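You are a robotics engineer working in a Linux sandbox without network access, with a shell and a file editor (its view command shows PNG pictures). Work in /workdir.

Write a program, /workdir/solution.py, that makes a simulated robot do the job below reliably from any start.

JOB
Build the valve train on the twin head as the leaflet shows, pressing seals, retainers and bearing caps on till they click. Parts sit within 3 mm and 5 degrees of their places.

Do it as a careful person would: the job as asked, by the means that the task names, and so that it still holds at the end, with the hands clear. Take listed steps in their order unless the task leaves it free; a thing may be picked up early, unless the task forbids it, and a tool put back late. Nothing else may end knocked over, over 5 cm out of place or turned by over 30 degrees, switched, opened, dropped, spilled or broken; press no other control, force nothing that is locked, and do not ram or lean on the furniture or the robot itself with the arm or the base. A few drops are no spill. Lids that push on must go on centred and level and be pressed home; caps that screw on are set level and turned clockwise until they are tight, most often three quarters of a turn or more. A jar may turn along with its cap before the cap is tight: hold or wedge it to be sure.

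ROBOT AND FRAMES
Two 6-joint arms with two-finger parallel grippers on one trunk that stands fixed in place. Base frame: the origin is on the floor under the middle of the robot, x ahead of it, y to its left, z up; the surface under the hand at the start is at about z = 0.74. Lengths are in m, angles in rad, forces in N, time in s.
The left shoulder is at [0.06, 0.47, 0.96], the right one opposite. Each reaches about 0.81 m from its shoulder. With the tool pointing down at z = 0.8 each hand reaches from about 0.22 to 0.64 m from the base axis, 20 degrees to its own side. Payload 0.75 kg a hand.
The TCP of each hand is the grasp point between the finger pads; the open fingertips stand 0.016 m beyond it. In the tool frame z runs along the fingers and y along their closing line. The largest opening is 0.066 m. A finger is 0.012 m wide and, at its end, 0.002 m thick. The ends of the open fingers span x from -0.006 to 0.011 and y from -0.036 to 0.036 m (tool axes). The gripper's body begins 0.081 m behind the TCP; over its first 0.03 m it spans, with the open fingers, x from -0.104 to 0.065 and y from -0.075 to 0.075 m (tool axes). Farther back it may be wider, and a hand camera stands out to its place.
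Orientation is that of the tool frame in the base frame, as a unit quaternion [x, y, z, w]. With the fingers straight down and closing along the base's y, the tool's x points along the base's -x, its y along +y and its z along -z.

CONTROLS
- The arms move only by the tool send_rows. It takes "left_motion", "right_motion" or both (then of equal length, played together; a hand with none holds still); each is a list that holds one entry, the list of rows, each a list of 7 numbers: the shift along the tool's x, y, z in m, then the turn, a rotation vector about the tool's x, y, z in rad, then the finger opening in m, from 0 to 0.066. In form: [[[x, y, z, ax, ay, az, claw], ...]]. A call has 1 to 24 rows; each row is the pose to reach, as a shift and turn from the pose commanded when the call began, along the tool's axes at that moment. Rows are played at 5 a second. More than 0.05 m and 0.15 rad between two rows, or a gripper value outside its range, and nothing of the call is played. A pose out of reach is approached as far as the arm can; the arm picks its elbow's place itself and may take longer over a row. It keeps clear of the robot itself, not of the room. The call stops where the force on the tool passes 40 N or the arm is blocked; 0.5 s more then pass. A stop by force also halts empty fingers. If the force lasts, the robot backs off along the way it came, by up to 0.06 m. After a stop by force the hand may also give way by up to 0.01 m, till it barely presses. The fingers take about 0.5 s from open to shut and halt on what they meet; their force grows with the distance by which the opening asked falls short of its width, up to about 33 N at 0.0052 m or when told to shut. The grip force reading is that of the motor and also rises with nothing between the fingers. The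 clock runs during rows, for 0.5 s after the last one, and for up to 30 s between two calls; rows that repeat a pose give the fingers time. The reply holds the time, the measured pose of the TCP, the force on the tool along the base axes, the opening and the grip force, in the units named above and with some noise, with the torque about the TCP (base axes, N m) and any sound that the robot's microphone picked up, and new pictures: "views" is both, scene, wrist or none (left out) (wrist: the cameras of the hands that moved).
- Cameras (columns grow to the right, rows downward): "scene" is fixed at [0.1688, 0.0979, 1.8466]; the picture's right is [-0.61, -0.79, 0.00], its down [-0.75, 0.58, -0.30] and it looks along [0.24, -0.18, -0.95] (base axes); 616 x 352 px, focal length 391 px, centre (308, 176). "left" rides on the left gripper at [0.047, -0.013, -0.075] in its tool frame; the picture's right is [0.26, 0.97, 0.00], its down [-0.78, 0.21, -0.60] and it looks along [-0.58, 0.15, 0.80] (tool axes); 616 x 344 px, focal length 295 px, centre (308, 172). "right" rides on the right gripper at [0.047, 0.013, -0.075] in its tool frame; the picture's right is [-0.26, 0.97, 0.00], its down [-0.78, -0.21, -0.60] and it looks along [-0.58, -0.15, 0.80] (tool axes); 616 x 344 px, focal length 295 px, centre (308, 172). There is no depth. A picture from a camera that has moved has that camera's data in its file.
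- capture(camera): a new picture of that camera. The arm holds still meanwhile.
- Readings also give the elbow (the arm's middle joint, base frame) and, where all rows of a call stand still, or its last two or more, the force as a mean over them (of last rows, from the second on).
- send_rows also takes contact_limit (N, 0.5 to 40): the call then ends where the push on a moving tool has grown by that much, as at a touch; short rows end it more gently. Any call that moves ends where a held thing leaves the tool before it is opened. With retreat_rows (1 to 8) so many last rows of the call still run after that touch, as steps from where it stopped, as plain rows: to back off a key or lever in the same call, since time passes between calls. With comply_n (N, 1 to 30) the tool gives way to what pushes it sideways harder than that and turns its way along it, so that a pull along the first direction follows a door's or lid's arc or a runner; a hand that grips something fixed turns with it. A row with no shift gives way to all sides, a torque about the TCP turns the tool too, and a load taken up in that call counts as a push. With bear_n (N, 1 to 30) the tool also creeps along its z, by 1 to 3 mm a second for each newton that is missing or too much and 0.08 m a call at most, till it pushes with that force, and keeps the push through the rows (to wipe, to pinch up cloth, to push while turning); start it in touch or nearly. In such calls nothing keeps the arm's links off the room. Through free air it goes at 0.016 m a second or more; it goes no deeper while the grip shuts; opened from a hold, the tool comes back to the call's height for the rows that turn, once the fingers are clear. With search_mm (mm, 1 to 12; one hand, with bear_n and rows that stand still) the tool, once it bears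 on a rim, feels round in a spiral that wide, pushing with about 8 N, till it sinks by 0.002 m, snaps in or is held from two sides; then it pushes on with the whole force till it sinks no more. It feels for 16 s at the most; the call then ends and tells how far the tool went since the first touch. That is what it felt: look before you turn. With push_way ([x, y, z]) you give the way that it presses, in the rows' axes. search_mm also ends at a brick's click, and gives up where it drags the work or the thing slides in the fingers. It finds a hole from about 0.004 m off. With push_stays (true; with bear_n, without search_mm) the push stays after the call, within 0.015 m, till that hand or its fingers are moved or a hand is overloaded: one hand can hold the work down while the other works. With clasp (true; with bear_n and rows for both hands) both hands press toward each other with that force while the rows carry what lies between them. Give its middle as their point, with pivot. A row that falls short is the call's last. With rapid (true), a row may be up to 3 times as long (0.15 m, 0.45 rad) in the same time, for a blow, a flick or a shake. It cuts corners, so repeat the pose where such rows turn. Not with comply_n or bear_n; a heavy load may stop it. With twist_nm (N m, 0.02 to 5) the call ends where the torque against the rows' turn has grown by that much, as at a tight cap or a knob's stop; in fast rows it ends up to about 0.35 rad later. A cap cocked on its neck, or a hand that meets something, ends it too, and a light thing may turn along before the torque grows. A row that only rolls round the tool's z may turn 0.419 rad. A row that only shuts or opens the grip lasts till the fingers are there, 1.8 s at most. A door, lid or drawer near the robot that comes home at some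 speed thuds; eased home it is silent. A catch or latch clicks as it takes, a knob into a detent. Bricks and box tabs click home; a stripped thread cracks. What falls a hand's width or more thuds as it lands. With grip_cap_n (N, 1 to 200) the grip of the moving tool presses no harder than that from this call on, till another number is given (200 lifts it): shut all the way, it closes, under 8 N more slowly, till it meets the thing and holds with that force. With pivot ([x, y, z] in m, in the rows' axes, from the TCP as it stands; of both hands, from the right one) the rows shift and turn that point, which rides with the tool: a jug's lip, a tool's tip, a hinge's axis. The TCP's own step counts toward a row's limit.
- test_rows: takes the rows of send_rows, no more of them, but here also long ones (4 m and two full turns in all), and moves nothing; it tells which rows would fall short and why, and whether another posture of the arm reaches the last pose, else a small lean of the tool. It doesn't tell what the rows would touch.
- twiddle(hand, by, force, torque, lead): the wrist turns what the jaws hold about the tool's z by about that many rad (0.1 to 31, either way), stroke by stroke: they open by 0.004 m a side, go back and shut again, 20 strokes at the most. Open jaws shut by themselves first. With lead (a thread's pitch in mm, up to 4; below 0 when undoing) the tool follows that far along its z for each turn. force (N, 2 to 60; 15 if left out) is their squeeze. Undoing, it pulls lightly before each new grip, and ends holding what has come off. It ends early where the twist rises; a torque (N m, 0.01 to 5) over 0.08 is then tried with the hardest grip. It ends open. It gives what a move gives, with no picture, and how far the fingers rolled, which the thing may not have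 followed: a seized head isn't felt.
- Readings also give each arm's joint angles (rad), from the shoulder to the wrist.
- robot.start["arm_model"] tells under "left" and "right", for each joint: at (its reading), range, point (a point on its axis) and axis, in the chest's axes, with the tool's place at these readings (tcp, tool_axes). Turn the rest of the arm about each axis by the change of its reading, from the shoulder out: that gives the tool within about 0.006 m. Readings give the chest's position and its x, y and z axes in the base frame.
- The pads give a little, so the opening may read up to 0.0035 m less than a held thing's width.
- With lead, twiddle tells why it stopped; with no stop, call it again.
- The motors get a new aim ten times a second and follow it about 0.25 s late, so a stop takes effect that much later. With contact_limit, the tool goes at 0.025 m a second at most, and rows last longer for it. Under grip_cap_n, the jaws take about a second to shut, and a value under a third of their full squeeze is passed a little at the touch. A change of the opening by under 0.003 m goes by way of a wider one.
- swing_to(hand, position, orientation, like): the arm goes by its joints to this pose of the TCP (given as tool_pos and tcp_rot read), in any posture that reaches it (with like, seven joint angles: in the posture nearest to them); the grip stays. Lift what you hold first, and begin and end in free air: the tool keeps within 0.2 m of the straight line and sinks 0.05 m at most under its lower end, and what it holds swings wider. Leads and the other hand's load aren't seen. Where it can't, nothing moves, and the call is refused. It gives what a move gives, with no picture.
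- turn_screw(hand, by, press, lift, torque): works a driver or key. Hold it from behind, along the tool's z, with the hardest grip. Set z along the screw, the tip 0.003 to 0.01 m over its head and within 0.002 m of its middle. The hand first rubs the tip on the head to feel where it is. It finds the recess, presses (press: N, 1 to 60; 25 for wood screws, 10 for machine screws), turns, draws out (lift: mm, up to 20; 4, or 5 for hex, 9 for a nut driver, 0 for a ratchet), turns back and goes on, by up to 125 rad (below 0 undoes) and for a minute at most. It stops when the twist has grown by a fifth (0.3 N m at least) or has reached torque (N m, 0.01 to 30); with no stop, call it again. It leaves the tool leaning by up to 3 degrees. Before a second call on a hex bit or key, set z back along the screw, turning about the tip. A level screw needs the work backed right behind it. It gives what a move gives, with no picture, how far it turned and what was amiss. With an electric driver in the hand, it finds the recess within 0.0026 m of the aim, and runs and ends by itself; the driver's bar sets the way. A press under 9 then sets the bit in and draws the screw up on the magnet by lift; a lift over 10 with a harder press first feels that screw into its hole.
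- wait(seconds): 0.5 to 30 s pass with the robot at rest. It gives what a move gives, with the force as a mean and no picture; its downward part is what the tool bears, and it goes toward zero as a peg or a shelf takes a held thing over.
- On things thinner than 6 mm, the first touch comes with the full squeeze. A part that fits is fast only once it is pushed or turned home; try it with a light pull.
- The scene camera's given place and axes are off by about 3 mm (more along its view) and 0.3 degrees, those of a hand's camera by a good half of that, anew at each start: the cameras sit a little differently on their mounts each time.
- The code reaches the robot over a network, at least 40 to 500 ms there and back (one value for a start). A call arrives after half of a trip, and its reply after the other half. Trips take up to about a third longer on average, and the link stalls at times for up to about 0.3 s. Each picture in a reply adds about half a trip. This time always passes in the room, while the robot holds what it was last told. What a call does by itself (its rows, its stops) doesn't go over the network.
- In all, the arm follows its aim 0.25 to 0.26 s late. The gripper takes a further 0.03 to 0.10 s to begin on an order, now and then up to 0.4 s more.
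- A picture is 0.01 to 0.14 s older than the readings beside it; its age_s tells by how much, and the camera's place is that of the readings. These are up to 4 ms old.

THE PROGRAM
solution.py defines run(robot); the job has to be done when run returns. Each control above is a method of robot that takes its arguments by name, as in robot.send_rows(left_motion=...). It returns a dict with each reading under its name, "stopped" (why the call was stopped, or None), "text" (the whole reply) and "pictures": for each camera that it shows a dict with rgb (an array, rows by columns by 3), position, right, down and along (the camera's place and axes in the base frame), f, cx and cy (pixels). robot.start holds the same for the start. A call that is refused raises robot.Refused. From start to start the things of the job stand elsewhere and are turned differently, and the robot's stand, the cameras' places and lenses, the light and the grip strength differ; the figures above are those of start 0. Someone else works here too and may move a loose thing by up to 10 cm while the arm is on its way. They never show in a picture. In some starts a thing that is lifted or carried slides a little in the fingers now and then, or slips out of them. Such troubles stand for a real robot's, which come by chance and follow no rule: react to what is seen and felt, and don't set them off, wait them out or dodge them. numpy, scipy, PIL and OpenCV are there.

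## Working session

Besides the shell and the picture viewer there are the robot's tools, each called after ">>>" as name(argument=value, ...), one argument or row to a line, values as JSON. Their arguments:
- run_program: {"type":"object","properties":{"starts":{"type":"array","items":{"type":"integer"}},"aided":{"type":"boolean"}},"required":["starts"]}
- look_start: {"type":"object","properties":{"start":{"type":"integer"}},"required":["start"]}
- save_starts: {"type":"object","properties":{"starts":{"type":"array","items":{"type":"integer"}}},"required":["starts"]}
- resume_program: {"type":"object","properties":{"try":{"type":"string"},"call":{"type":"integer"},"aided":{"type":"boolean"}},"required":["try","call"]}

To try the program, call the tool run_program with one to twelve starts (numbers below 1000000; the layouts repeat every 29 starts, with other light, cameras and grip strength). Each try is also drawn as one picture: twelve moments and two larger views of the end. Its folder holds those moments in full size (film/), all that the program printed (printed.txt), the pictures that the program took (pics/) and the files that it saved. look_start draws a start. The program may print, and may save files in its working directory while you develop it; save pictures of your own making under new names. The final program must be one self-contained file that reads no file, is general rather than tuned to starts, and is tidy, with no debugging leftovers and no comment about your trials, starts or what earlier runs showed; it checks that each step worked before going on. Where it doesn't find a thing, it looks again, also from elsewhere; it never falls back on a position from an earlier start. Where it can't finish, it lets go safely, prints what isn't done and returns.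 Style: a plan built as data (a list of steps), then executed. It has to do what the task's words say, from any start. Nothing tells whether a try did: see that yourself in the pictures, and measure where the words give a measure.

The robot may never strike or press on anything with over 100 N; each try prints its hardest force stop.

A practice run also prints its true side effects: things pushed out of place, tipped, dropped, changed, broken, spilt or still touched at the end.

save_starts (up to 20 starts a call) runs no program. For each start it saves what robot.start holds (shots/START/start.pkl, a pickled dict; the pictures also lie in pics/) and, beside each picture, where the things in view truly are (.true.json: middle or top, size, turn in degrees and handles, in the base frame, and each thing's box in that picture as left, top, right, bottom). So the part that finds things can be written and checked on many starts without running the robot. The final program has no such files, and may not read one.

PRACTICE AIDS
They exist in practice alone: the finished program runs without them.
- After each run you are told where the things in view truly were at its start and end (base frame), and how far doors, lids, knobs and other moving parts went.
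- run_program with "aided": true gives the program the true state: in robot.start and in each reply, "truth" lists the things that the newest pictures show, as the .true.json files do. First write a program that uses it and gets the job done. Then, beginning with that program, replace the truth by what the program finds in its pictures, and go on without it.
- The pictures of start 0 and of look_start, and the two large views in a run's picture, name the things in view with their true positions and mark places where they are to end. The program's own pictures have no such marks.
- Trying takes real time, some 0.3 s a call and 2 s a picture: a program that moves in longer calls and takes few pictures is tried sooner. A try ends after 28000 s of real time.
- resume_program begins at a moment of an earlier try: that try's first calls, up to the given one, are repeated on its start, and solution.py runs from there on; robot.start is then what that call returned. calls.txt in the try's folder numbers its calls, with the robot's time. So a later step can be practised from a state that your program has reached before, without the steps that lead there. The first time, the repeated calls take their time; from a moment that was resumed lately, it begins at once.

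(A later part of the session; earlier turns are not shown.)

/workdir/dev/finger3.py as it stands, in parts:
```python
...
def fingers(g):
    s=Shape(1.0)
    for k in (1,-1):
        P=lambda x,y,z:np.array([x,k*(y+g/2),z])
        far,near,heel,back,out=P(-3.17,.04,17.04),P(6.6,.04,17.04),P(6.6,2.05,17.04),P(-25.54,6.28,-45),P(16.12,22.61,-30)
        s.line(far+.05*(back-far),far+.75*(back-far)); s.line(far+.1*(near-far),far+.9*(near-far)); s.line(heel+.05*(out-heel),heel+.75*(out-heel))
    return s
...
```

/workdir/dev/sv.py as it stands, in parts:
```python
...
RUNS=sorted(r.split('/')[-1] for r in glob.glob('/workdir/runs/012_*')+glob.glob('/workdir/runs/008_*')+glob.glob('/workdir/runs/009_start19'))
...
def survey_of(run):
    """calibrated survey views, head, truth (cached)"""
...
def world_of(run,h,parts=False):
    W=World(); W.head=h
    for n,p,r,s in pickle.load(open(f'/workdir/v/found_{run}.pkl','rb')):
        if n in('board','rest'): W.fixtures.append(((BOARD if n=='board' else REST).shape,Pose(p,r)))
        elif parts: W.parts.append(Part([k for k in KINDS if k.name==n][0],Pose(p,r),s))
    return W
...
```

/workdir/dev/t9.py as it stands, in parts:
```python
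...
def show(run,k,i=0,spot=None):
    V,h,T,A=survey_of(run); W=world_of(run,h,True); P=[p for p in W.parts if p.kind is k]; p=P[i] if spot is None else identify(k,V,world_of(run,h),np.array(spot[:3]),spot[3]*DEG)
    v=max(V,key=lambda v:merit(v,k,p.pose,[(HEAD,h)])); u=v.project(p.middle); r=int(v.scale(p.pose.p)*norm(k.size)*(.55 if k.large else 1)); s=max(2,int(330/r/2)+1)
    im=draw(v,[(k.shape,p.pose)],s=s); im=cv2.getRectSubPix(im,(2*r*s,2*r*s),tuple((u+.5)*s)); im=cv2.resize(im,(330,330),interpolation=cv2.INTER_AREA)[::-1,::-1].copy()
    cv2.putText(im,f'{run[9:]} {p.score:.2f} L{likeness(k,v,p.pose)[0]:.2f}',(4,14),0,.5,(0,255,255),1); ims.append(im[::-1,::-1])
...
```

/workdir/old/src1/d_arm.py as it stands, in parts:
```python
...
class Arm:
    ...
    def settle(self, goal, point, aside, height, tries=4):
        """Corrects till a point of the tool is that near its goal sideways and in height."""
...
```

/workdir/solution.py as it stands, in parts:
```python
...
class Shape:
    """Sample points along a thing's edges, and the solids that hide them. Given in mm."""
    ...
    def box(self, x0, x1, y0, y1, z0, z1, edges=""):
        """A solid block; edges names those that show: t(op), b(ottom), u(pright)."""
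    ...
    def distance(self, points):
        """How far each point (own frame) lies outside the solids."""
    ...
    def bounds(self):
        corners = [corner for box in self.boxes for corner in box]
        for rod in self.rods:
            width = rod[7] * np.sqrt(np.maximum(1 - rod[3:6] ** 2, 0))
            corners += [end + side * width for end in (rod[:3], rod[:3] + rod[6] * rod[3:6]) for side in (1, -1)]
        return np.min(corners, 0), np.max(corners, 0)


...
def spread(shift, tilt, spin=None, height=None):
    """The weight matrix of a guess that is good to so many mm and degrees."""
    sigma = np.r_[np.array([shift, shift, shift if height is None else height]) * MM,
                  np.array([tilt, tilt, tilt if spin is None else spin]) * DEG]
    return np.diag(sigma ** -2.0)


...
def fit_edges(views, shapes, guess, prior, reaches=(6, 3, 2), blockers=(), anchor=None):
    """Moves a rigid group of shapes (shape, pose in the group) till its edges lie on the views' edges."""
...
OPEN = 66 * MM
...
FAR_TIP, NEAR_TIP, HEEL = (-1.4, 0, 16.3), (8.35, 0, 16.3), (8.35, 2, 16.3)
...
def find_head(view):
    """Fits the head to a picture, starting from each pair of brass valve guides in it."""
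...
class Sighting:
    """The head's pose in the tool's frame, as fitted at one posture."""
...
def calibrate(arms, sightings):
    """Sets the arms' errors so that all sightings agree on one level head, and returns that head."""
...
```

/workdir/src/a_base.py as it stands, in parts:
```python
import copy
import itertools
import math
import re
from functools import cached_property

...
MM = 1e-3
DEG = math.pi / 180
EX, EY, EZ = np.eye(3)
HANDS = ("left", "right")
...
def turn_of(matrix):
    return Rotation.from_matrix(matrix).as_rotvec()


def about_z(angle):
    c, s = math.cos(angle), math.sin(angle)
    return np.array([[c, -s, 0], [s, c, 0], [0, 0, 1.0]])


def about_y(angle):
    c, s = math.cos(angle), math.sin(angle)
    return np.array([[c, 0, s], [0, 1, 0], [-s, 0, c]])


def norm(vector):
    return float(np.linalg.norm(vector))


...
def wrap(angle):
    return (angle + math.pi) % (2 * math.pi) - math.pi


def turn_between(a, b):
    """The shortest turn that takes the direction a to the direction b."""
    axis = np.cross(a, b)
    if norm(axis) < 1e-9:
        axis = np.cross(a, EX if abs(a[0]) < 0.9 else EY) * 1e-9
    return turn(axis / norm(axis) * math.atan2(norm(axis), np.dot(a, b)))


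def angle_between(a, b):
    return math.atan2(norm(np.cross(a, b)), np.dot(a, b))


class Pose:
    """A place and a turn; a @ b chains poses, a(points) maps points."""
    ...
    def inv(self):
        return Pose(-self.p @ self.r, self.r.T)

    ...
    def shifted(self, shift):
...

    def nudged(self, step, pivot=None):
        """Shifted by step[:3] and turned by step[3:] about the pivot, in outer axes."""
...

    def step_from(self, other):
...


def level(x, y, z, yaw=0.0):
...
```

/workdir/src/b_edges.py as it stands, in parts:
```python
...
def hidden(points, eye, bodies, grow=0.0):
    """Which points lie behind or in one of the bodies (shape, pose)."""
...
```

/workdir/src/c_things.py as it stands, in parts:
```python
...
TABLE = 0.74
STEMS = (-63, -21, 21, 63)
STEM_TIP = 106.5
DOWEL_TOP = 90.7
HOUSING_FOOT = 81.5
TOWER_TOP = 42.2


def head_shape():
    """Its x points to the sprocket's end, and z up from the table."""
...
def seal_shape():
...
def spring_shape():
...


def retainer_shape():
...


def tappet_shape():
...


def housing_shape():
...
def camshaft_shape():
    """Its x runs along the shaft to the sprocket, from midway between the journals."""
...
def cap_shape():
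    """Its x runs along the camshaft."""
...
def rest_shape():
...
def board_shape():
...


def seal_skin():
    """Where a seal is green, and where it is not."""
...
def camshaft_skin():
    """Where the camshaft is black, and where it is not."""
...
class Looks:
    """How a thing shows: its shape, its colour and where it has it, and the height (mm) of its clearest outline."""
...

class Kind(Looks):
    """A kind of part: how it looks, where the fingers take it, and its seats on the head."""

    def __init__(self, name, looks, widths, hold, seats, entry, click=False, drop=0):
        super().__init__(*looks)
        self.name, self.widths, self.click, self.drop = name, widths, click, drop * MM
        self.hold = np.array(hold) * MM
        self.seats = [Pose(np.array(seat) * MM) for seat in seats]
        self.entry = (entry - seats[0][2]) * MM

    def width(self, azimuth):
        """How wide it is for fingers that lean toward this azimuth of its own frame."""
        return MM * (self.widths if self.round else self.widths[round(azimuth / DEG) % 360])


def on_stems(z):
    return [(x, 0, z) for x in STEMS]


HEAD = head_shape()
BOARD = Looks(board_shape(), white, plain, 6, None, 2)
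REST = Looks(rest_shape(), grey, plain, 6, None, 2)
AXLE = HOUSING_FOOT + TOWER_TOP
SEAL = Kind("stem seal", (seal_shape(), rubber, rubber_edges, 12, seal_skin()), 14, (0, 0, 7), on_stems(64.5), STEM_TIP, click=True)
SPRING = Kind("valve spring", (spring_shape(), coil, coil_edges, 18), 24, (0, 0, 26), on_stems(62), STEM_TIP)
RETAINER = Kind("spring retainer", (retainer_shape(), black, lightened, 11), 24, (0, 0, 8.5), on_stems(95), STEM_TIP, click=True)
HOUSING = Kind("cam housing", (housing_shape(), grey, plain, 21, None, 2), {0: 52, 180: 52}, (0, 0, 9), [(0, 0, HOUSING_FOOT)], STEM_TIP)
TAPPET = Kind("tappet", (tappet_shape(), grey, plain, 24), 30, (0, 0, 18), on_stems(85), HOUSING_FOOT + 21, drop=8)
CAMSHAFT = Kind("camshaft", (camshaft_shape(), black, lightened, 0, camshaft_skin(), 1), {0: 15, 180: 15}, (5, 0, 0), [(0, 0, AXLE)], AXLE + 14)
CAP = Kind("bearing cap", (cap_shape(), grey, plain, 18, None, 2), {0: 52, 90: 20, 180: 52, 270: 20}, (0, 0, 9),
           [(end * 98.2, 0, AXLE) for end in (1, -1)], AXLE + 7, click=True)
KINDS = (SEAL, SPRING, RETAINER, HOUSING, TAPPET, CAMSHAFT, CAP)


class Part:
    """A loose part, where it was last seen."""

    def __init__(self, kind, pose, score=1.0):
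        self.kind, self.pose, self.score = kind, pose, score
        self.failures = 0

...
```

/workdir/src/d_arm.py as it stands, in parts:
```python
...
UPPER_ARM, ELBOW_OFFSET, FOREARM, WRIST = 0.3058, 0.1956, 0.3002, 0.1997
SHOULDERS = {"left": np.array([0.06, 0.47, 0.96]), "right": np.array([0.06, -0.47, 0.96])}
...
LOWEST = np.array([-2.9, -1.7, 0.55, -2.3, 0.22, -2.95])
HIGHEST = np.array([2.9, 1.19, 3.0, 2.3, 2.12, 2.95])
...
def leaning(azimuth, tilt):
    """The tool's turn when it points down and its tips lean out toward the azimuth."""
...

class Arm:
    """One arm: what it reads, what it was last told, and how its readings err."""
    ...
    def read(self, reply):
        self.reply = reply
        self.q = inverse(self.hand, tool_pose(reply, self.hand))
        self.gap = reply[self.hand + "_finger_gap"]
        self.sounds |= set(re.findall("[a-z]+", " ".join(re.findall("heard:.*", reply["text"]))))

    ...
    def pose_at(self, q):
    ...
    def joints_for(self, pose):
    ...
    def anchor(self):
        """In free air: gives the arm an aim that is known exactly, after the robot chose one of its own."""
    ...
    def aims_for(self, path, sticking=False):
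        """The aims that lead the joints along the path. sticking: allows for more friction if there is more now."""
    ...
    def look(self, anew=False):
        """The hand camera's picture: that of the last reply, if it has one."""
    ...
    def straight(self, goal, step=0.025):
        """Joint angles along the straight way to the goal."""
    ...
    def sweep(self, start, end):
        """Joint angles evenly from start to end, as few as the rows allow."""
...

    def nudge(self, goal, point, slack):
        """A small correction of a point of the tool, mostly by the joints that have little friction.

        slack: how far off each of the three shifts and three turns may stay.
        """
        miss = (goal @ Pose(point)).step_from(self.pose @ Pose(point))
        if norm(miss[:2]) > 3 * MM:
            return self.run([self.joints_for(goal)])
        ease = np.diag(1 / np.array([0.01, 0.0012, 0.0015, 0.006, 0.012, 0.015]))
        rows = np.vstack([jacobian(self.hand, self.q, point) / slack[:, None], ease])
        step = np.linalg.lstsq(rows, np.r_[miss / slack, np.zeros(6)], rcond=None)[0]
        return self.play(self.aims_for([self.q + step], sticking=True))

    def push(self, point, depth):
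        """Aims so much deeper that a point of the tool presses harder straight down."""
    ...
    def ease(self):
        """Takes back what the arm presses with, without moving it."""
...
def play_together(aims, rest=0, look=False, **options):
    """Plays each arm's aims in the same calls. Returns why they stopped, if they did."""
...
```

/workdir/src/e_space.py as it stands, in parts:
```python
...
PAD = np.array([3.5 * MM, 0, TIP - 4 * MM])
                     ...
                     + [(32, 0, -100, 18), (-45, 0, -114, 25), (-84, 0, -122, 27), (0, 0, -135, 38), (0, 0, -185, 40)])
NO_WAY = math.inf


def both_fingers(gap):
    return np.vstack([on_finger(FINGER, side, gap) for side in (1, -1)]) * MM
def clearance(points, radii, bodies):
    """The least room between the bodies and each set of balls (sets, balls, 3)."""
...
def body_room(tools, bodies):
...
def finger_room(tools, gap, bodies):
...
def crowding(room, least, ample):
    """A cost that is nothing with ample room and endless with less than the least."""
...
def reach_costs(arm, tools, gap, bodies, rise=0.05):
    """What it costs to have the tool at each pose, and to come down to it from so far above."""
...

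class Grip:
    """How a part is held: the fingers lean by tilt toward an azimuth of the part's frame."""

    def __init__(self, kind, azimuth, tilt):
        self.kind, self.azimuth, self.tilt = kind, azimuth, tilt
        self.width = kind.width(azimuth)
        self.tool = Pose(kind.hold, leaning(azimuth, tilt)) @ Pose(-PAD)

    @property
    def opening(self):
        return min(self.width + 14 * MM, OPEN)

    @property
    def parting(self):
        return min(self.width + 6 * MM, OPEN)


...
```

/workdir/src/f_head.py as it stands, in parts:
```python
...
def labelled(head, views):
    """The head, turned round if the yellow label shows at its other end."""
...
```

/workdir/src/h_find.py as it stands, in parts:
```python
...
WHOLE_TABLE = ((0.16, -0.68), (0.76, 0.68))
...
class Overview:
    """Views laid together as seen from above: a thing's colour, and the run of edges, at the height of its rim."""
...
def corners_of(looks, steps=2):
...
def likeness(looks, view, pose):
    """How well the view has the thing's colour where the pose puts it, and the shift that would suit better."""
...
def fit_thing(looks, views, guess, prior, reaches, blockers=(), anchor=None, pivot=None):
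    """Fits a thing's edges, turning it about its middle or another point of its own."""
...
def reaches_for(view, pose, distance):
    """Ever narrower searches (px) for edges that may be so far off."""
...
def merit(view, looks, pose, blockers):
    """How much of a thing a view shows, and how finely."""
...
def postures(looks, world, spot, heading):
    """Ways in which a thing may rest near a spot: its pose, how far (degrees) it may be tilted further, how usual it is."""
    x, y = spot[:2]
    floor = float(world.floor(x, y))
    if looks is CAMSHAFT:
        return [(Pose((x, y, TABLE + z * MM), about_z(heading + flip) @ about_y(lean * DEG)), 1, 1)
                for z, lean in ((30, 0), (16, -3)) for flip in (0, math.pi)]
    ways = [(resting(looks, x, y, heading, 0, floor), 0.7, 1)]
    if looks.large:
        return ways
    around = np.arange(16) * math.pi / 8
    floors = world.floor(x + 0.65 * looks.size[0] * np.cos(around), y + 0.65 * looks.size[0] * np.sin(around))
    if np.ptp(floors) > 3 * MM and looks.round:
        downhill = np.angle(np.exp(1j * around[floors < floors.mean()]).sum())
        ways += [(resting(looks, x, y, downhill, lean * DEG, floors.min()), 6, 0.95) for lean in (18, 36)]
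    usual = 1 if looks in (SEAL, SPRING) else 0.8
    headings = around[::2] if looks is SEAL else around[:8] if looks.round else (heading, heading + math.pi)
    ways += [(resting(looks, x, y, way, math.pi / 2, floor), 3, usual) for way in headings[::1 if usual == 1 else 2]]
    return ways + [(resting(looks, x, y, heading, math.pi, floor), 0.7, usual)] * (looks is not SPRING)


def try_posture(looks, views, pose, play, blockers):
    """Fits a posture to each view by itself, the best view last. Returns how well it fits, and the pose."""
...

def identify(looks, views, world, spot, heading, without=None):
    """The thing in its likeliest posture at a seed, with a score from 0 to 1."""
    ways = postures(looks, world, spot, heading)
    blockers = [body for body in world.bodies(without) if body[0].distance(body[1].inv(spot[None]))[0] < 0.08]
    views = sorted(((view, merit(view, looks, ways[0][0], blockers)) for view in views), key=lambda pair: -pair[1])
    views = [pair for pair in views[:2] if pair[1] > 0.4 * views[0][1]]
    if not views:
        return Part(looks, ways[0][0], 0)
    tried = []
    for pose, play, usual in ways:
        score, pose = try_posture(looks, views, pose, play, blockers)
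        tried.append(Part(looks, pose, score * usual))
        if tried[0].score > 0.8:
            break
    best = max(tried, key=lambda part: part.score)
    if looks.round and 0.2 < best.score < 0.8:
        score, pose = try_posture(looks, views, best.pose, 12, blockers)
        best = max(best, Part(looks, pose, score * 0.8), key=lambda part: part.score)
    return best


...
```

```bash
cd /workdir; cat dev/x3.py dev/geo.py dev/sv.py dev/t6.py dev/t_plan.py dev/exp4.py dev/exp3.py dev/layouts.py dev/pic.py dev/an1.py
```

```text
import pickle,sys,time
class Spy:
    """dev only: logs every call"""
    def __init__(s,robot):
        s.r=robot; s.start=robot.start; s.Refused=robot.Refused; s.log=[]; s.n=0; s.truth=[]; s.keep('start',{},robot.start); s.f=open('notes.txt','w')
    def keep(s,name,kw,r):
        q={k:v for k,v in r.items() if k!='pictures'}; q['pictures']={c:{k:v for k,v in p.items() if k!='rgb'} for c,p in (r.get('pictures') or {}).items()}
        s.log.append((name,kw,q)); s.t=r.get('time',0); s.truth+=[r['truth']] if r.get('truth') else []
    def __getattr__(s,name):
        def call(**kw):
            r=getattr(s.r,name)(**kw); s.n+=1; s.keep(name,kw,r)
            x=[l for l in r['text'].split('\n') if not l.startswith(('left_','right_','chest','time','taken','stops so')) and 'joints allow' not in l and l.strip()]
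            if x or r.get('stopped'): s.note('  !',r.get('stopped'),' / '.join(x)[:400])
            return r
        return call
    def note(s,*a):
        with np.printoptions(precision=1,suppress=True,linewidth=200): print(f'[{s.n} {s.t:.0f}s]',*[round(float(x),2) if isinstance(x,(float,np.floating)) else x for x in a],file=s.f,flush=True)
    def save(s): pickle.dump(s.log,open('log.pkl','wb'))
U6=np.array([MM]*3+[DEG]*3)
def truth_parts(lists,world):
    T=[]
    for l in lists:
        for t in l:
            if 'centre' in t and not any(t['name']==u['name'] and norm(np.subtract(t['centre'],u['centre']))<.004 for u in T): T.append(t)
    for t in T:
        k=[k for k in KINDS if k.name.split()[-1]==t['name'].split()[-1]]
        if k:
            k=k[0]; r=about_z(t['yaw']*DEG); world.parts.append(Part(k,Pose(np.array(t['centre'])-r@k.middle,r)))
        elif 'rest' in t['name']: world.fixtures.append((REST,level(*t['centre'][:2],TABLE,t['yaw']*DEG)))
        elif 'board' in t['name']:
            s=Shape(); a,b,c=np.array(t['size'])*500; s.box(-a,a,-b,b,-c,c); world.fixtures.append((s,level(*t['centre'],t['yaw']*DEG)))
    return T
import sys,glob,pickle,json
src=''.join(open(f).read() for f in sorted(glob.glob('/workdir/src/[a-i]_*.py'))); exec(src)
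sys.path.insert(0,'/workdir/dev'); import kin
np.set_printoptions(precision=2,suppress=True,linewidth=180)
def darkmask(v):
    g=cv2.GaussianBlur(v.rgb.max(2),(0,0),1.5); return g
def draw(v,bodies,blockers=(),s=3,box=None,col=(0,0,255),im=None):
    if im is None: im=cv2.resize((255*(v.rgb[...,::-1]/255)**.8).astype(np.uint8),None,fx=s,fy=s,interpolation=cv2.INTER_CUBIC)
    p,u,n=visible_edges(v,bodies,blockers)
    for a in u: cv2.circle(im,tuple(np.rint(((a+.5)*s-.5)*4).astype(int)),4,col,-1,cv2.LINE_AA,2)
    if box=='auto':
        lo=np.maximum(u.min(0)-8,0).astype(int)*s; hi=(u.max(0)+8).astype(int)*s; im=im[lo[1]:hi[1],lo[0]:hi[0]]
    return im
def tile(ims,cols,fn,rot=True):
    H=max(i.shape[0] for i in ims);W=max(i.shape[1] for i in ims)
    ims=[cv2.copyMakeBorder(np.ascontiguousarray(i[::-1,::-1]) if rot else i,0,H-i.shape[0],0,W-i.shape[1],0) for i in ims]
    while len(ims)%cols: ims.append(ims[0]*0)
    cv2.imwrite(fn,np.vstack([np.hstack(ims[i:i+cols]) for i in range(0,len(ims),cols)]))

def load(run,tags=None):
    """[(tag,hand,view,reply)] with calibrated mounts and finger masks"""
    L=pickle.load(open(f'/workdir/runs/{run}/log.pkl','rb')); M={h:find_mount(L[0][1],h) for h in HANDS}; out=[]
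    for e in L:
        t,r=e[:2]
        for h in HANDS:
            if h in r.get('pictures',{}) and h+'_tool_pos' in r and (tags is None or t in tags):
                v=View(r['pictures'][h]); v.mount=M[h]; v.tool=tool_pose(r,h); v.pose=v.told=v.tool@M[h]; cover_fingers(v,M[h],r[h+'_finger_gap']); v.hand=h; v.reply=r; v.tag=t; out.append(v)
    return out
def refine(make,P,free,obs,reaches=(4,3,2,2),prior=3.0,paint=plain,pp=(.02,.1)):
    """make(P)->[(shape,pose)]; obs=[[view,pose]] ; refines P[free] and the poses"""
    P=dict(P); P0=dict(P)
    def pts(P,v,pose):
        o=[s.outline((pose@p).inv(v.pose.p)) for s,p in make(P)]
        return np.vstack([(pose@p)(a[0]) for a,(s,p) in zip(o,make(P))])
    for reach in reaches:
        B=make(P); Bd=[make({**P,k:P[k]+1e-4}) for k in free]; J=[];O=[];W=[]; n=len(free)
        for i,(v,pose) in enumerate(obs):
            get=lambda B:np.vstack([(pose@p)(s.outline((pose@p).inv(v.pose.p))[0]) for s,p in B])
            allp=get(B); p,u,nr=visible_edges(v,[(s,pose@q) for s,q in B])
            from scipy.spatial import cKDTree
            idx=cKDTree(allp).query(p)[1]; j=edge_jacobian(v,p,nr,pose.p); row=np.zeros((len(p),n+6*len(obs))); row[:,n+6*i:n+6*i+6]=j
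            for k,b in enumerate(Bd):
                q=get(b)
                if len(q)==len(allp): row[:,k]=((q[idx]-p)/1e-4*j[:,:3]).sum(1)
            o,w=find_edges(v,u,nr,reach,paint,v.scale(pose.p)); J.append(row);O.append(o);W.append(w)
        J,O,W=map(np.vstack,(J,O,W)); pr=np.diag([prior**-2]*n+([pp[0]**-2]*3+[pp[1]**-2]*3)*len(obs)); x=np.zeros(J.shape[1]); d=np.r_[[P[k]-P0[k] for k in free],np.zeros(6*len(obs))]
        for sc in np.geomspace(.7*reach,.5,6):
            m=O-(J@x)[:,None]; w=W*np.exp(-.5*(m/sc)**2); w/=(w.sum(1,keepdims=True)+.15)*max(sc,.8)**2
            H=J.T@(J*w.sum(1)[:,None]); x+=np.linalg.solve(H+pr,J.T@(w*m).sum(1)-pr@(x+d))
        for k,a in zip(free,x): P[k]+=a
        for i,o in enumerate(obs): o[1]=o[1].nudged(x[n+6*i:n+6*i+6])
    sd=np.sqrt(np.diag(np.linalg.inv(H+pr)))
    print(' '.join(f'{k}={P[k]:.2f}({s:.2f})' for k,s in zip(free,sd)),'hit',(abs(m).min(1)<.7).mean().round(2))
    return P
def pnp(v,P,uv):
    K=np.array([[v.f,0,v.centre[0]],[0,v.f,v.centre[1]],[0,0,1]]); uv=np.array([615,343])-np.array(uv,float)
    ok,r,t=cv2.solvePnP(np.array(P,float)*MM,uv,K,None,flags=cv2.SOLVEPNP_SQPNP); return v.pose@Pose(t.ravel(),turn(r))
def truth(r,name): return [t for t in r['truth'] if name in t['name']]
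exec(open('/workdir/dev/x3.py').read())
def replay(run):
    """replies of a Spy log with their pictures"""
    L=pickle.load(open(f'/workdir/runs/{run}/log.pkl','rb'))
    class Lazy(dict):
        def __missing__(s,k): s['rgb']=cv2.imread(s['file'])[...,::-1]; return s['rgb']
    F={c:sorted(glob.glob(f'/workdir/runs/{run}/pics/*_{c}.png'),key=lambda f:int(f.split('/')[-1].split('_')[0])) for c in ('left','right','scene')}
    for i,(n,kw,r) in enumerate(L):
        for c in r['pictures']: r['pictures'][c]=Lazy(r['pictures'][c],file=F[c].pop(0) if F[c] else None)
    return L
class Fake:
    """plays a log back, whatever is asked"""
    class Refused(Exception): pass
    def __init__(s,run): s.L=replay(run); s.start=s.L[0][2]; s.n=0; s.truth=[r['truth'] for n,k,r in s.L[:8] if r.get('truth')]; s.quiet=False
    def send_rows(s,**k): s.n=min(s.n+1,len(s.L)-1); return s.L[s.n][2]
    def note(s,*a):
        if not s.quiet:
            with np.printoptions(precision=1): print(f'[{s.n}]',*[round(float(x),2) if isinstance(x,(float,np.floating)) else x for x in a])
exec(open('/workdir/dev/geo.py').read())
RUNS=sorted(r.split('/')[-1] for r in glob.glob('/workdir/runs/012_*')+glob.glob('/workdir/runs/008_*')+glob.glob('/workdir/runs/009_start19'))
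def all_truth(L):
    T=[]
    for n,k,r in L:
        for t in r.get('truth') or []:
            if 'centre' in t and not any(t['name']==u['name'] and norm(np.subtract(t['centre'],u['centre']))<.004 for u in T): T.append(t)
    return T
def survey_of(run):
    """calibrated survey views, head, truth (cached)"""
    import os
    L=replay(run); S=[r for n,k,r in L[1:] if 'left' in r['pictures'] and 'right' in r['pictures']][:len(SURVEY)]
    R=Fake(run); R.quiet=True; arms=[Arm(R,h) for h in HANDS]; views=[]
    for r in S:
        for a in arms: a.read(r); views.append(a.look())
    fn=f'/workdir/v/cal_{run}.pkl'
    if not os.path.exists(fn):
        ss=[Sighting(v,f) for v in views for f in [find_head(v)] if f.share>.5 and f.count>150]
        h=calibrate(arms,ss); pickle.dump(([a.errors for a in arms],h.p,h.r),open(fn,'wb'))
    E,p,r=pickle.load(open(fn,'rb'))
    for a,e in zip(arms,E): a.errors=e
    for v in views: v.pose=v.arm.pose_at(v.q)@v.arm.mount
    n=[i for i,x in enumerate(L) if x[2] is S[-1]][0]
    return views,Pose(p,r),all_truth(L[:n+2]),arms
def world_of(run,h,parts=False):
    W=World(); W.head=h
    for n,p,r,s in pickle.load(open(f'/workdir/v/found_{run}.pkl','rb')):
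        if n in('board','rest'): W.fixtures.append(((BOARD if n=='board' else REST).shape,Pose(p,r)))
        elif parts: W.parts.append(Part([k for k in KINDS if k.name==n][0],Pose(p,r),s))
    return W
def closeups(run,A):
    for i,(n,kw,r) in enumerate(replay(run)):
        if len(r['pictures'])==1:
            a=A[HANDS.index(list(r['pictures'])[0])]; a.read(r); v=a.look(); v.n=i; v.reply=r; yield v
exec(open('/workdir/dev/sv.py').read())
import time
from multiprocessing import Pool
def one(run):
    out=[]; V,h,T,A=survey_of(run); W=World(); W.head=labelled(h,V); out.append(f'{run[4:]} yaw {W.head.yaw/DEG:.0f}')
    for k,name,n in ((BOARD,'board',1),(HOUSING,'housing',1),(CAMSHAFT,'camshaft',1),(REST,'rest',1),(SPRING,'valve spring',4),(SEAL,'seal',4),(RETAINER,'retainer',4),(CAP,'cap',2),(TAPPET,'tappet',4)):
        t0=time.time(); F=find(k,V,W,n+1); tt=[t for t in T if t['name'].endswith(name)]; s=f'  {name[-7:]:7s} {time.time()-t0:3.0f}s'
        for i,p in enumerate(F):
            t=min(tt,key=lambda t:norm(p.middle-t['centre']),default=None); d=norm(p.middle-t['centre'])/MM if t else 999
            s+=' |' if i==n else ''
            if d<25:
                tt.remove(t); s+=f' {p.score:.2f}:{d:.0f}'
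                if k.round and (abs(p.lean/DEG-t['tilt'])>5 or t['tilt']>5): s+=f"({p.lean/DEG:.0f}/{t['tilt']})"
                if not k.round and abs(wrap(len(k.spins)*(p.pose.yaw-t['yaw']*DEG)))>.1: s+='(YAW)'
            else: s+=f' {p.score:.2f}?'+(f'[{p.middle[0]*100:.0f},{p.middle[1]*100:.0f},{p.middle[2]*100:.0f},{p.lean/DEG:.0f}]' if i<n else '')
        out.append(s+''.join(f" MISS{t['centre']}{t['tilt']}" for t in tt))
        if isinstance(k,Kind): W.parts+=F[:n]
        else: W.fixtures+=[(k.shape,level(*p.pose.p[:2],TABLE,p.pose.yaw)) for p in F[:n]]
    pickle.dump([(p.kind.name,p.pose.p,p.pose.r,p.score) for p in W.parts]+[('board' if s is BOARD.shape else 'rest',p.p,p.r,1) for s,p in W.fixtures[1:]],open(f'v/found_{run}.pkl','wb'))
    return '\n'.join(out)
if __name__=='__main__':
    with Pool(2) as P:
        for o in P.imap(one,[r for r in RUNS if len(sys.argv)<2 or r.split('start')[1] in sys.argv[1:]]): print(o)
exec(open('/workdir/dev/geo.py').read())
R=Fake('008_start0'); job=Job(R); job.survey(); T=truth_parts(R.truth,job.world); print([t for t in T if 'board' in t['name'] or 'rest' in t['name']],[sum(p.kind is k for p in job.world.parts) for k in KINDS])
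W=job.world
for kind in KINDS:
    for _ in range(10):
        seats=[s for s in kind.seats if (kind,s) not in W.seated]; parts=[p for p in W.parts if p.kind is kind]
        if not seats or not parts: break
        t=time.process_time(); m=Planner(job.arms,W).next_move(parts,seats)
        if m is None: print('none',kind.name); break
        print(kind.name,m.arm.hand,round(m.cost,1),round(m.grip.tilt/DEG),m.source.p[:2],round((m.source@m.grip.tool).yaw/DEG+180),'->',m.seat.p[0] if m.seat else m.target.p[:2],round((m.target@m.grip.tool).yaw/DEG+180),round(time.process_time()-t,2))
        if m.seat: W.parts.remove(m.part); W.seated.append((kind,m.seat))
        else: m.part.pose=m.target

def run(robot):
    R=Spy(robot)
    try:
        job=Job(R); job.survey(); R.note([len(job.sightings)],job.world.head.p*1000)
    finally: R.save()

def run(robot):
    R=Spy(robot); out=[]
    try:
        arms=[Arm(R,h) for h in HANDS]
        for a,pl in zip(arms,[(0.45,0.6,1.0,10,0),(0.36,0.1,0.9,-50,5)]):
            p=mirrored(a,*pl); R.swing_to(hand=a.hand,position=p.p.tolist(),orientation=Rotation.from_matrix(p.r).as_quat().tolist())
        cmd=p
        for z in (0.755,0.90):
          for y in (-0.3,-0.2,-0.1,0,0.07,0.14,0.21,0.28):
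            for tilt in (-35,4,22,43):
                for az in ((-100,-50,0,50,100) if z<.8 else (0,)):
                    xs=np.arange(0.37,0.135,-0.01); poses=[Pose((x,y,z),leaning(math.atan2(y+.47,0.2)+az*DEG,tilt*DEG)) for x in xs]
                    st=[cmd.inv@q for q in poses]
                    try: t=robot.test_rows(right_motion=[[[*s.p.tolist(),*turn_of(s.r).tolist(),0.066] for s in st]])['text']
                    except robot.Refused as e: t='REF '+str(e)
                    out.append((z,y,tilt,az,[(q.p,q.r) for q in poses],t))
    finally: pickle.dump(out,open('probe.pkl','wb'))
import json,numpy as np,pickle
def things(i):
    T=[]
    for c in ('scene','left','right'):
        d=json.load(open(f'/workdir/shots/{i}/pics/000_{c}.true.json')); d=d if isinstance(d,list) else d.get('things',d)
        for t in d:
            if 'centre' in t and not any(t['name']==u['name'] and np.linalg.norm(np.subtract(t['centre'],u['centre']))<.003 for u in T): T.append(t)
    return T
if __name__=='__main__':
    exec(open('/workdir/dev/m_head.py').read().split("if __name__")[0])
    P,_=pickle.load(open('/workdir/dev/headobs.pkl','rb'))
    for i in range(29):
        T=things(i); far=[]
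        for t in T:
            if any(k in t['name'] for k in('seal','spring','tappet','cap','cam')):
                d=[np.hypot(t['centre'][0]-.06,t['centre'][1]-s*.47) for s in(1,-1)]
                if min(d)>.67 or min(d)<.22 or ('cam' in t['name'] and d[1]>.55): far.append(f"{t['name'].split()[-1][:4]}({t['centre'][0]:.2f},{t['centre'][1]:.2f}){min(d):.2f}")
        r=pickle.load(open(f'/workdir/shots/{i}/start.pkl','rb')); H=[]
        for h in HANDS:
            M=find_mount(r,h); v=View(r['pictures'][h]); cover_fingers(v,M,.066); f=find(v,P)
            if f and f.share>.55: H.append(f.pose)
        s=''
        if H:
            p=H[-1]; S=p([((k-1.5)*.042,0,0) for k in range(4)]); s=f'head({p.p[0]:.2f},{p.p[1]:.2f},{p.yaw/DEG:.0f}) {np.min([np.hypot(S[:,0]-.06,S[:,1]-k*.47) for k in (1,-1)],0).max():.2f} R{np.hypot(p.p[0]-.06,p.p[1]+.47):.2f}'
        print(i,s,*far)
exec(open('/workdir/dev/geo.py').read())
# pic.py run out cols scale call...
run,out,cols,sc=sys.argv[1],sys.argv[2],int(sys.argv[3]),float(sys.argv[4]); L=replay(run); ims=[]
for c in sys.argv[5:]:
    for h,p in L[int(c)][2]['pictures'].items():
        if h=='scene': continue
        im=cv2.resize(np.ascontiguousarray((255*(p['rgb'][::-1,::-1,::-1]/255)**.8).astype(np.uint8)),None,fx=sc,fy=sc,interpolation=cv2.INTER_CUBIC if sc>1 else cv2.INTER_AREA)
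        cv2.putText(im,f'{c} {h}',(4,14),0,.5,(0,255,255),1); ims.append(im)
tile(ims,cols,out,rot=False)
exec(open('/workdir/dev/geo.py').read())
run=sys.argv[1]; a,b=int(sys.argv[2]),int(sys.argv[3]); pat=sys.argv[4] if len(sys.argv)>4 else None
L=pickle.load(open(f'runs/{run}/log.pkl','rb'))
for i in range(a,b+1):
    n,kw,r=L[i]
    h='left' if 'left_motion' in kw else 'right'
    rows=kw[h+'_motion'][0]
    opts={k:v for k,v in kw.items() if 'motion' not in k and k!='push_way'}
    x=[l for l in r['text'].split('\n') if not l.startswith(('left_','right_','chest','time','taken','stops so')) and 'joints allow' not in l and l.strip()]
    print(i,round(r['time'],1),h[0],len(rows),np.array(rows[-1])*1000,opts,'pos',np.array(r[h+'_tool_pos'])*1000,'F',np.array(r[h+'_wrist_force']),'gap',r[h+'_finger_gap'],x)
    if pat and r.get('truth'):
        for t in r['truth']:
            if pat in t['name']: print('      ',t['name'],t.get('centre'),{k:v for k,v in t.items() if k not in('name','centre','box','size','yaw','boxes')})
```

View /workdir/start0/pics/000_scene.png

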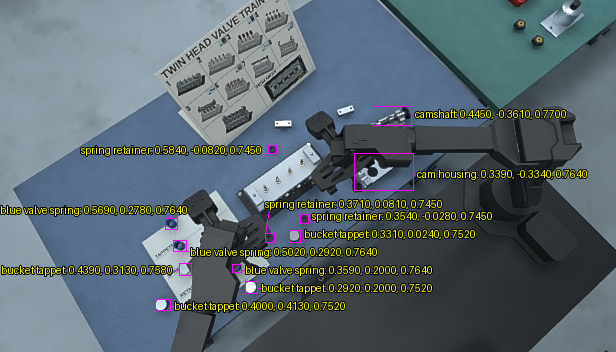

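```bash
cd /workdir; mkdir -p old/src2; cp src/*.py old/src2/
python - <<'E'
import re
def sub(fn,a,b,cnt=1):
    s=open(fn).read(); assert a in s,(fn,a); open(fn,'w').write(s.replace(a,b,cnt))
sub('src/a_base.py','import copy\n','')
sub('src/a_base.py','from functools','from collections import namedtuple\nfrom functools')
s=open('src/c_things.py').read()
a=s.index('class Kind(Looks)')
s=s[:a]+'''class Kind(Looks):
    """A kind of part: how it looks, where the fingertips take it, and its seats on the head.

    On the way down to a seat its foot passes the heights entry (below which it may touch something) and gate
    (below which the fit is close); the fingertips must stay above the height floor.
    """

    def __init__(self, name, looks, widths, tips, seats, entry, gate, floor, click=False):
        super().__init__(*looks)
        self.name, self.widths, self.click = name, widths, click
        self.tips = np.array(tips) * MM
        self.seats = [Pose(np.array(seat) * MM) for seat in seats]
        self.entry, self.gate, self.floor = (np.array([entry, gate, floor]) - seats[0][2]) * MM

    def width(self, azimuth):
        """How wide it is for fingers that lean toward this azimuth of its own frame."""
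        return MM * (self.widths if self.round else self.widths[round(azimuth / DEG) % 360])


def on_stems(z):
    return [(x, 0, z) for x in STEMS]


HEAD = head_shape()
BOARD = Looks(board_shape(), white, plain, 6, None, 2)
REST = Looks(rest_shape(), grey, plain, 6, None, 2)
SEAL = Kind("stem seal", (seal_shape(), rubber, rubber_edges, 12, seal_skin()), 14, (0, 0, 2.5),
            on_stems(65), entry=STEM_TIP, gate=STEM_TIP, floor=63.5, click=True)
SPRING = Kind("valve spring", (spring_shape(), coil, coil_edges, 18), 23.6, (0, 0, 21),
              on_stems(62), entry=STEM_TIP, gate=78, floor=63.5)
RETAINER = Kind("spring retainer", (retainer_shape(), black, lightened, 11), 24, (0, 0, 4.3),
                on_stems(95), entry=STEM_TIP, gate=STEM_TIP, floor=97.5, click=True)
HOUSING = Kind("cam housing", (housing_shape(), grey, plain, 21, None, 2), {0: 52, 180: 52}, (0, 0, 5),
               [(0, 0, HOUSING_FOOT)], entry=STEM_TIP, gate=DOWEL_TOP, floor=63.5)
TAPPET = Kind("tappet", (tappet_shape(), grey, plain, 24), 30, (0, 0, 14.5),
              on_stems(86), entry=STEM_TIP, gate=HOUSING_TOP, floor=HOUSING_TOP + 1)
CAMSHAFT = Kind("camshaft", (camshaft_shape(), black, lightened, 0, camshaft_skin(), 1), {0: 16, 180: 16}, (5, 0, -4.5),
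                [(0, 0, AXLE)], entry=AXLE + 14, gate=AXLE + 12, floor=111)
CAP = Kind("bearing cap", (cap_shape(), grey, plain, 18, None, 2), {0: 52, 90: 20, 180: 52, 270: 20}, (0, 0, 5),
           [(end * 98.2, 0, AXLE) for end in (1, -1)], entry=AXLE + 8, gate=AXLE + 6.3, floor=AXLE, click=True)


class Part:
    """A loose part, where it was last seen."""

    def __init__(self, kind, pose, score=1.0):
        self.kind, self.pose, self.score = kind, pose, score

    @property
    def middle(self):
        return self.pose(self.kind.middle)

    @property
    def lean(self):
        return angle_between(self.pose.r[:, 2], EZ)

    def like(self, other):
        """Of the poses that the part's symmetry makes the same, the one nearest to the other."""
        kind, pose = self.kind, self.pose
        if kind is SPRING and pose.r[:, 2] @ other.r[:, 2] < 0:
            pose = pose @ END_FOR_END
        if kind.round:
            return Pose(pose.p, turn_between(other.r[:, 2], pose.r[:, 2]) @ other.r)
        return max((pose @ level(0, 0, 0, spin) for spin in kind.spins), key=lambda p: p.r[:, 0] @ other.r[:, 0])


END_FOR_END = Pose(2 * SPRING.middle, about_y(math.pi))
'''
s=s.replace('TOWER_TOP = 42.2\n','HOUSING_TOP = HOUSING_FOOT + 21\nTOWER_TOP = 42.2\nAXLE = HOUSING_FOOT + TOWER_TOP\n')
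open('src/c_things.py','w').write(s)
E
cat > src/g_world.py <<'E'


# ---------------------------------------------------------------- what is known of the table

def leaflet_shape():
    shape = Shape()
    for z in range(0, 270, 45):
        shape.box(0.3 * z, 200, -420, 420, z, z + 45)
    return shape


def stand_shape():
    shape = Shape()
    shape.box(-200, 176, -700, 700, 0, 100)
    return shape


# Room that the hands keep out of: where the leaflet stands, and the robot's own stand.
KEEP_OUT = [(leaflet_shape(), level(0.70, -0.2, TABLE)), (stand_shape(), level(0, 0, TABLE))]


class World:
    def __init__(self):
        self.head = None
        self.fixtures = []
        self.parts = []
        self.seated = []
        self.dropped = set()
        self.phantoms = []
        self.failed_grips = []

    def loose(self, kind):
        return [part for part in self.parts if part.kind is kind]

    def free_seats(self, kind):
        return [seat for seat in kind.seats if (kind, seat) not in self.seated]

    def book_seated(self, part, seat):
        self.parts.remove(part)
        self.seated.append((part.kind, seat))

    def assembly(self):
        """The head and what has been seated on it, in the head's frame."""
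        return [(HEAD, Pose())] + [(kind.shape, seat) for kind, seat in self.seated]

    def fixed(self):
        return self.fixtures + [(shape, self.head @ seat) for shape, seat in self.assembly()]

    def bodies(self, without=None):
        return self.fixed() + [(part.kind.shape, part.pose) for part in self.parts if part is not without]

    def obstacles(self, without=None):
        return KEEP_OUT + self.bodies(without)

    def floor(self, x, y):
        """The height on which something would come to lie at these places."""
        height = np.full(np.shape(x), TABLE)
        for shape, pose in self.fixed():
            c, s = pose.r[:2, 0]
            u, v = c * (x - pose.p[0]) + s * (y - pose.p[1]), c * (y - pose.p[1]) - s * (x - pose.p[0])
            for low, high in shape.boxes:
                inside = (u > low[0]) & (u < high[0]) & (v > low[1]) & (v < high[1])
                height = np.where(inside, np.maximum(height, pose.p[2] + high[2]), height)
        return height

    def free_spots(self, part):
        """Some spots spread over the mat where the part has room, each with the headings that fit."""
        kind, bodies = part.kind, self.obstacles(without=part)
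        grid = np.array([(x, y) for x in np.arange(0.25, 0.6, 0.015) for y in np.arange(-0.45, 0.46, 0.015)])
        along = np.linspace(-1, 1, 9) * max(kind.size[0] - kind.size[1], 0) / 2
        radius = max(kind.size[1], kind.size[2] * kind.round) / 2
        room = []
        for heading in HEADINGS[:8] if along.any() else HEADINGS[:1]:
            spine = grid[:, None] + along[:, None] * (math.cos(heading), math.sin(heading))
            points = np.concatenate([spine, np.full(spine.shape[:2] + (1,), TABLE + 3 * MM)], 2)
            room.append(np.minimum(clearance(points, radius, bodies), spine[..., 0].min(1) - radius - 0.21))
        room = np.resize(room, (len(HEADINGS), len(grid))).T
        worth = np.minimum(room.max(1), 0.03) - 0.02 * abs(grid[:, 1])
        worth[(room.max(1) < 12 * MM) | (np.linalg.norm(grid - part.middle[:2], axis=1) < 0.04 * (part.lean < 55 * DEG))] = -1
        spots = []
        while len(spots) < 9 and worth.max() > -1:
            i = worth.argmax()
            spots.append((*grid[i], HEADINGS[room[i] >= 12 * MM]))
            worth[np.linalg.norm(grid - grid[i], axis=1) < 0.09] = -1
        return spots
E
python - <<'E'
s=open('src/e_space.py').read()
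a=s.index('class Grip:')
s=s[:a]+'''def lowest_tip(tool):
    """The lower of the fingertips' two corners, in the tool's frame."""
    return min(np.array([FAR_TIP, NEAR_TIP]) * MM, key=lambda corner: tool(corner)[2])


def over_table(tool, floor=TABLE):
    """The tool's pose, raised as far as its fingertips need to clear the floor."""
    return tool.shifted(max(floor + 1 * MM - tool(lowest_tip(tool))[2], 0) * EZ)


class Grip:
    """How a part is held: the fingers lean by tilt toward an azimuth of the part's frame."""

    def __init__(self, kind, azimuth, tilt):
        self.azimuth, self.tilt = azimuth, wrap(tilt)
        self.width = kind.width(azimuth)
        self.opening, self.parting = min(self.width + 14 * MM, OPEN), min(self.width + 6 * MM, OPEN)
        tool = Pose(r=leaning(azimuth, tilt)) @ Pose(-PAD)
        upright = abs(self.tilt) < UPRIGHT
        self.tool = tool.shifted(kind.tips - tool(lowest_tip(tool))[2] * EZ if upright else kind.middle)


class Move:
    """One carry of a part by one arm, to a seat or (seat None) to a spot on the table."""

    def __init__(self, cost=NO_WAY, arm=None, part=None, grip=None, source=None, target=None, seat=None):
        self.cost, self.arm, self.part, self.grip = cost, arm, part, grip
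        self.source, self.target, self.seat = source, target, seat


def by_cost(moves):
    return min(moves, key=lambda move: move.cost, default=Move())


def resting(kind, x, y, heading, lean=0.0, floor=TABLE):
    """The pose of a part with its middle over (x, y) that just touches the floor."""
    r = about_z(heading) @ about_y(lean)
    half = kind.size / 2
    return Pose(np.array([x, y, floor + abs(r[2, 2]) * half[2] + abs(r[2, 0]) * half[0]]) - r @ kind.middle, r)


class Planner:
    """Chooses arms, grips and stops on the table for the world as it stands."""

    TILTS = np.array([-25, -12, 4, 13, 22, 30, 37, 43, 48]) * DEG
    DETOUR = 9.0

    def __init__(self, arms, world):
        self.arms, self.world = arms, world
        self.known = {}

    def cheapest(self, arm, poses, grip, gap, bodies):
        """Of the poses of a part so gripped, the easiest for the arm. Shuns what has failed before."""
        if norm((poses[0].p - SHOULDERS[arm.hand])[:2]) > 0.80:
            return NO_WAY, None
        tools = [over_table(pose @ grip.tool) for pose in poses]
        costs = reach_costs(arm, tools, gap, bodies)
        for failed in self.world.failed_grips:
            if norm(failed(PAD) - tools[0](PAD)) < 0.02:
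                costs += [4 * math.exp(-(norm(tool.step_from(failed)[3:]) / (25 * DEG)) ** 2) for tool in tools]
        return costs.min(), poses[costs.argmin()]

    def grips(self, part):
        """The grips that suit the way a part lies, each with the poses of the part that it may start from."""
        kind = part.kind
        spun = [part.pose @ level(0, 0, 0, spin) for spin in kind.spins]
        sides = (0,) if kind.round else [a * DEG for a in kind.widths if a < 180 or len(kind.spins) == 1]
        if part.lean < UPRIGHT:
            return [(Grip(kind, side, tilt), spun) for side in sides for tilt in self.TILTS]
        if part.lean > 150 * DEG:
            return [(Grip(kind, side, math.pi + tilt * DEG), spun) for side in sides for tilt in (-40, -32, 35, 45)]
        grips = []
        for pose in [part.pose] + [part.pose @ END_FOR_END] * (kind is SPRING):
            axis = pose.r[:, 2]
            for side in (1, -1):
                lean = side * angle_between(axis, EZ)
                source = Pose(pose.p, about_z(math.atan2(side * axis[1], side * axis[0])) @ about_y(lean))
                grips += [(Grip(kind, 0, lean + tilt * DEG), [source]) for tilt in (-42, -35, -27, -12, 4, 18, 32, 40, 47)]
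        return grips

    def pickups(self, part, original=None):
        bodies = self.world.obstacles(without=original or part)
        moves = []
        for arm, (grip, poses) in itertools.product(self.arms, self.grips(part)):
            if body_room([Pose((0, 0, 2)) @ grip.tool], [(part.kind.shape, Pose((0, 0, 2)))])[0] > 5 * MM:
                cost, source = self.cheapest(arm, poses, grip, grip.opening, bodies)
                if cost < NO_WAY:
                    slant = abs((source @ grip.tool).r[2, 1])
                    moves.append(Move(cost + 4 * slant, arm, part, grip, source))
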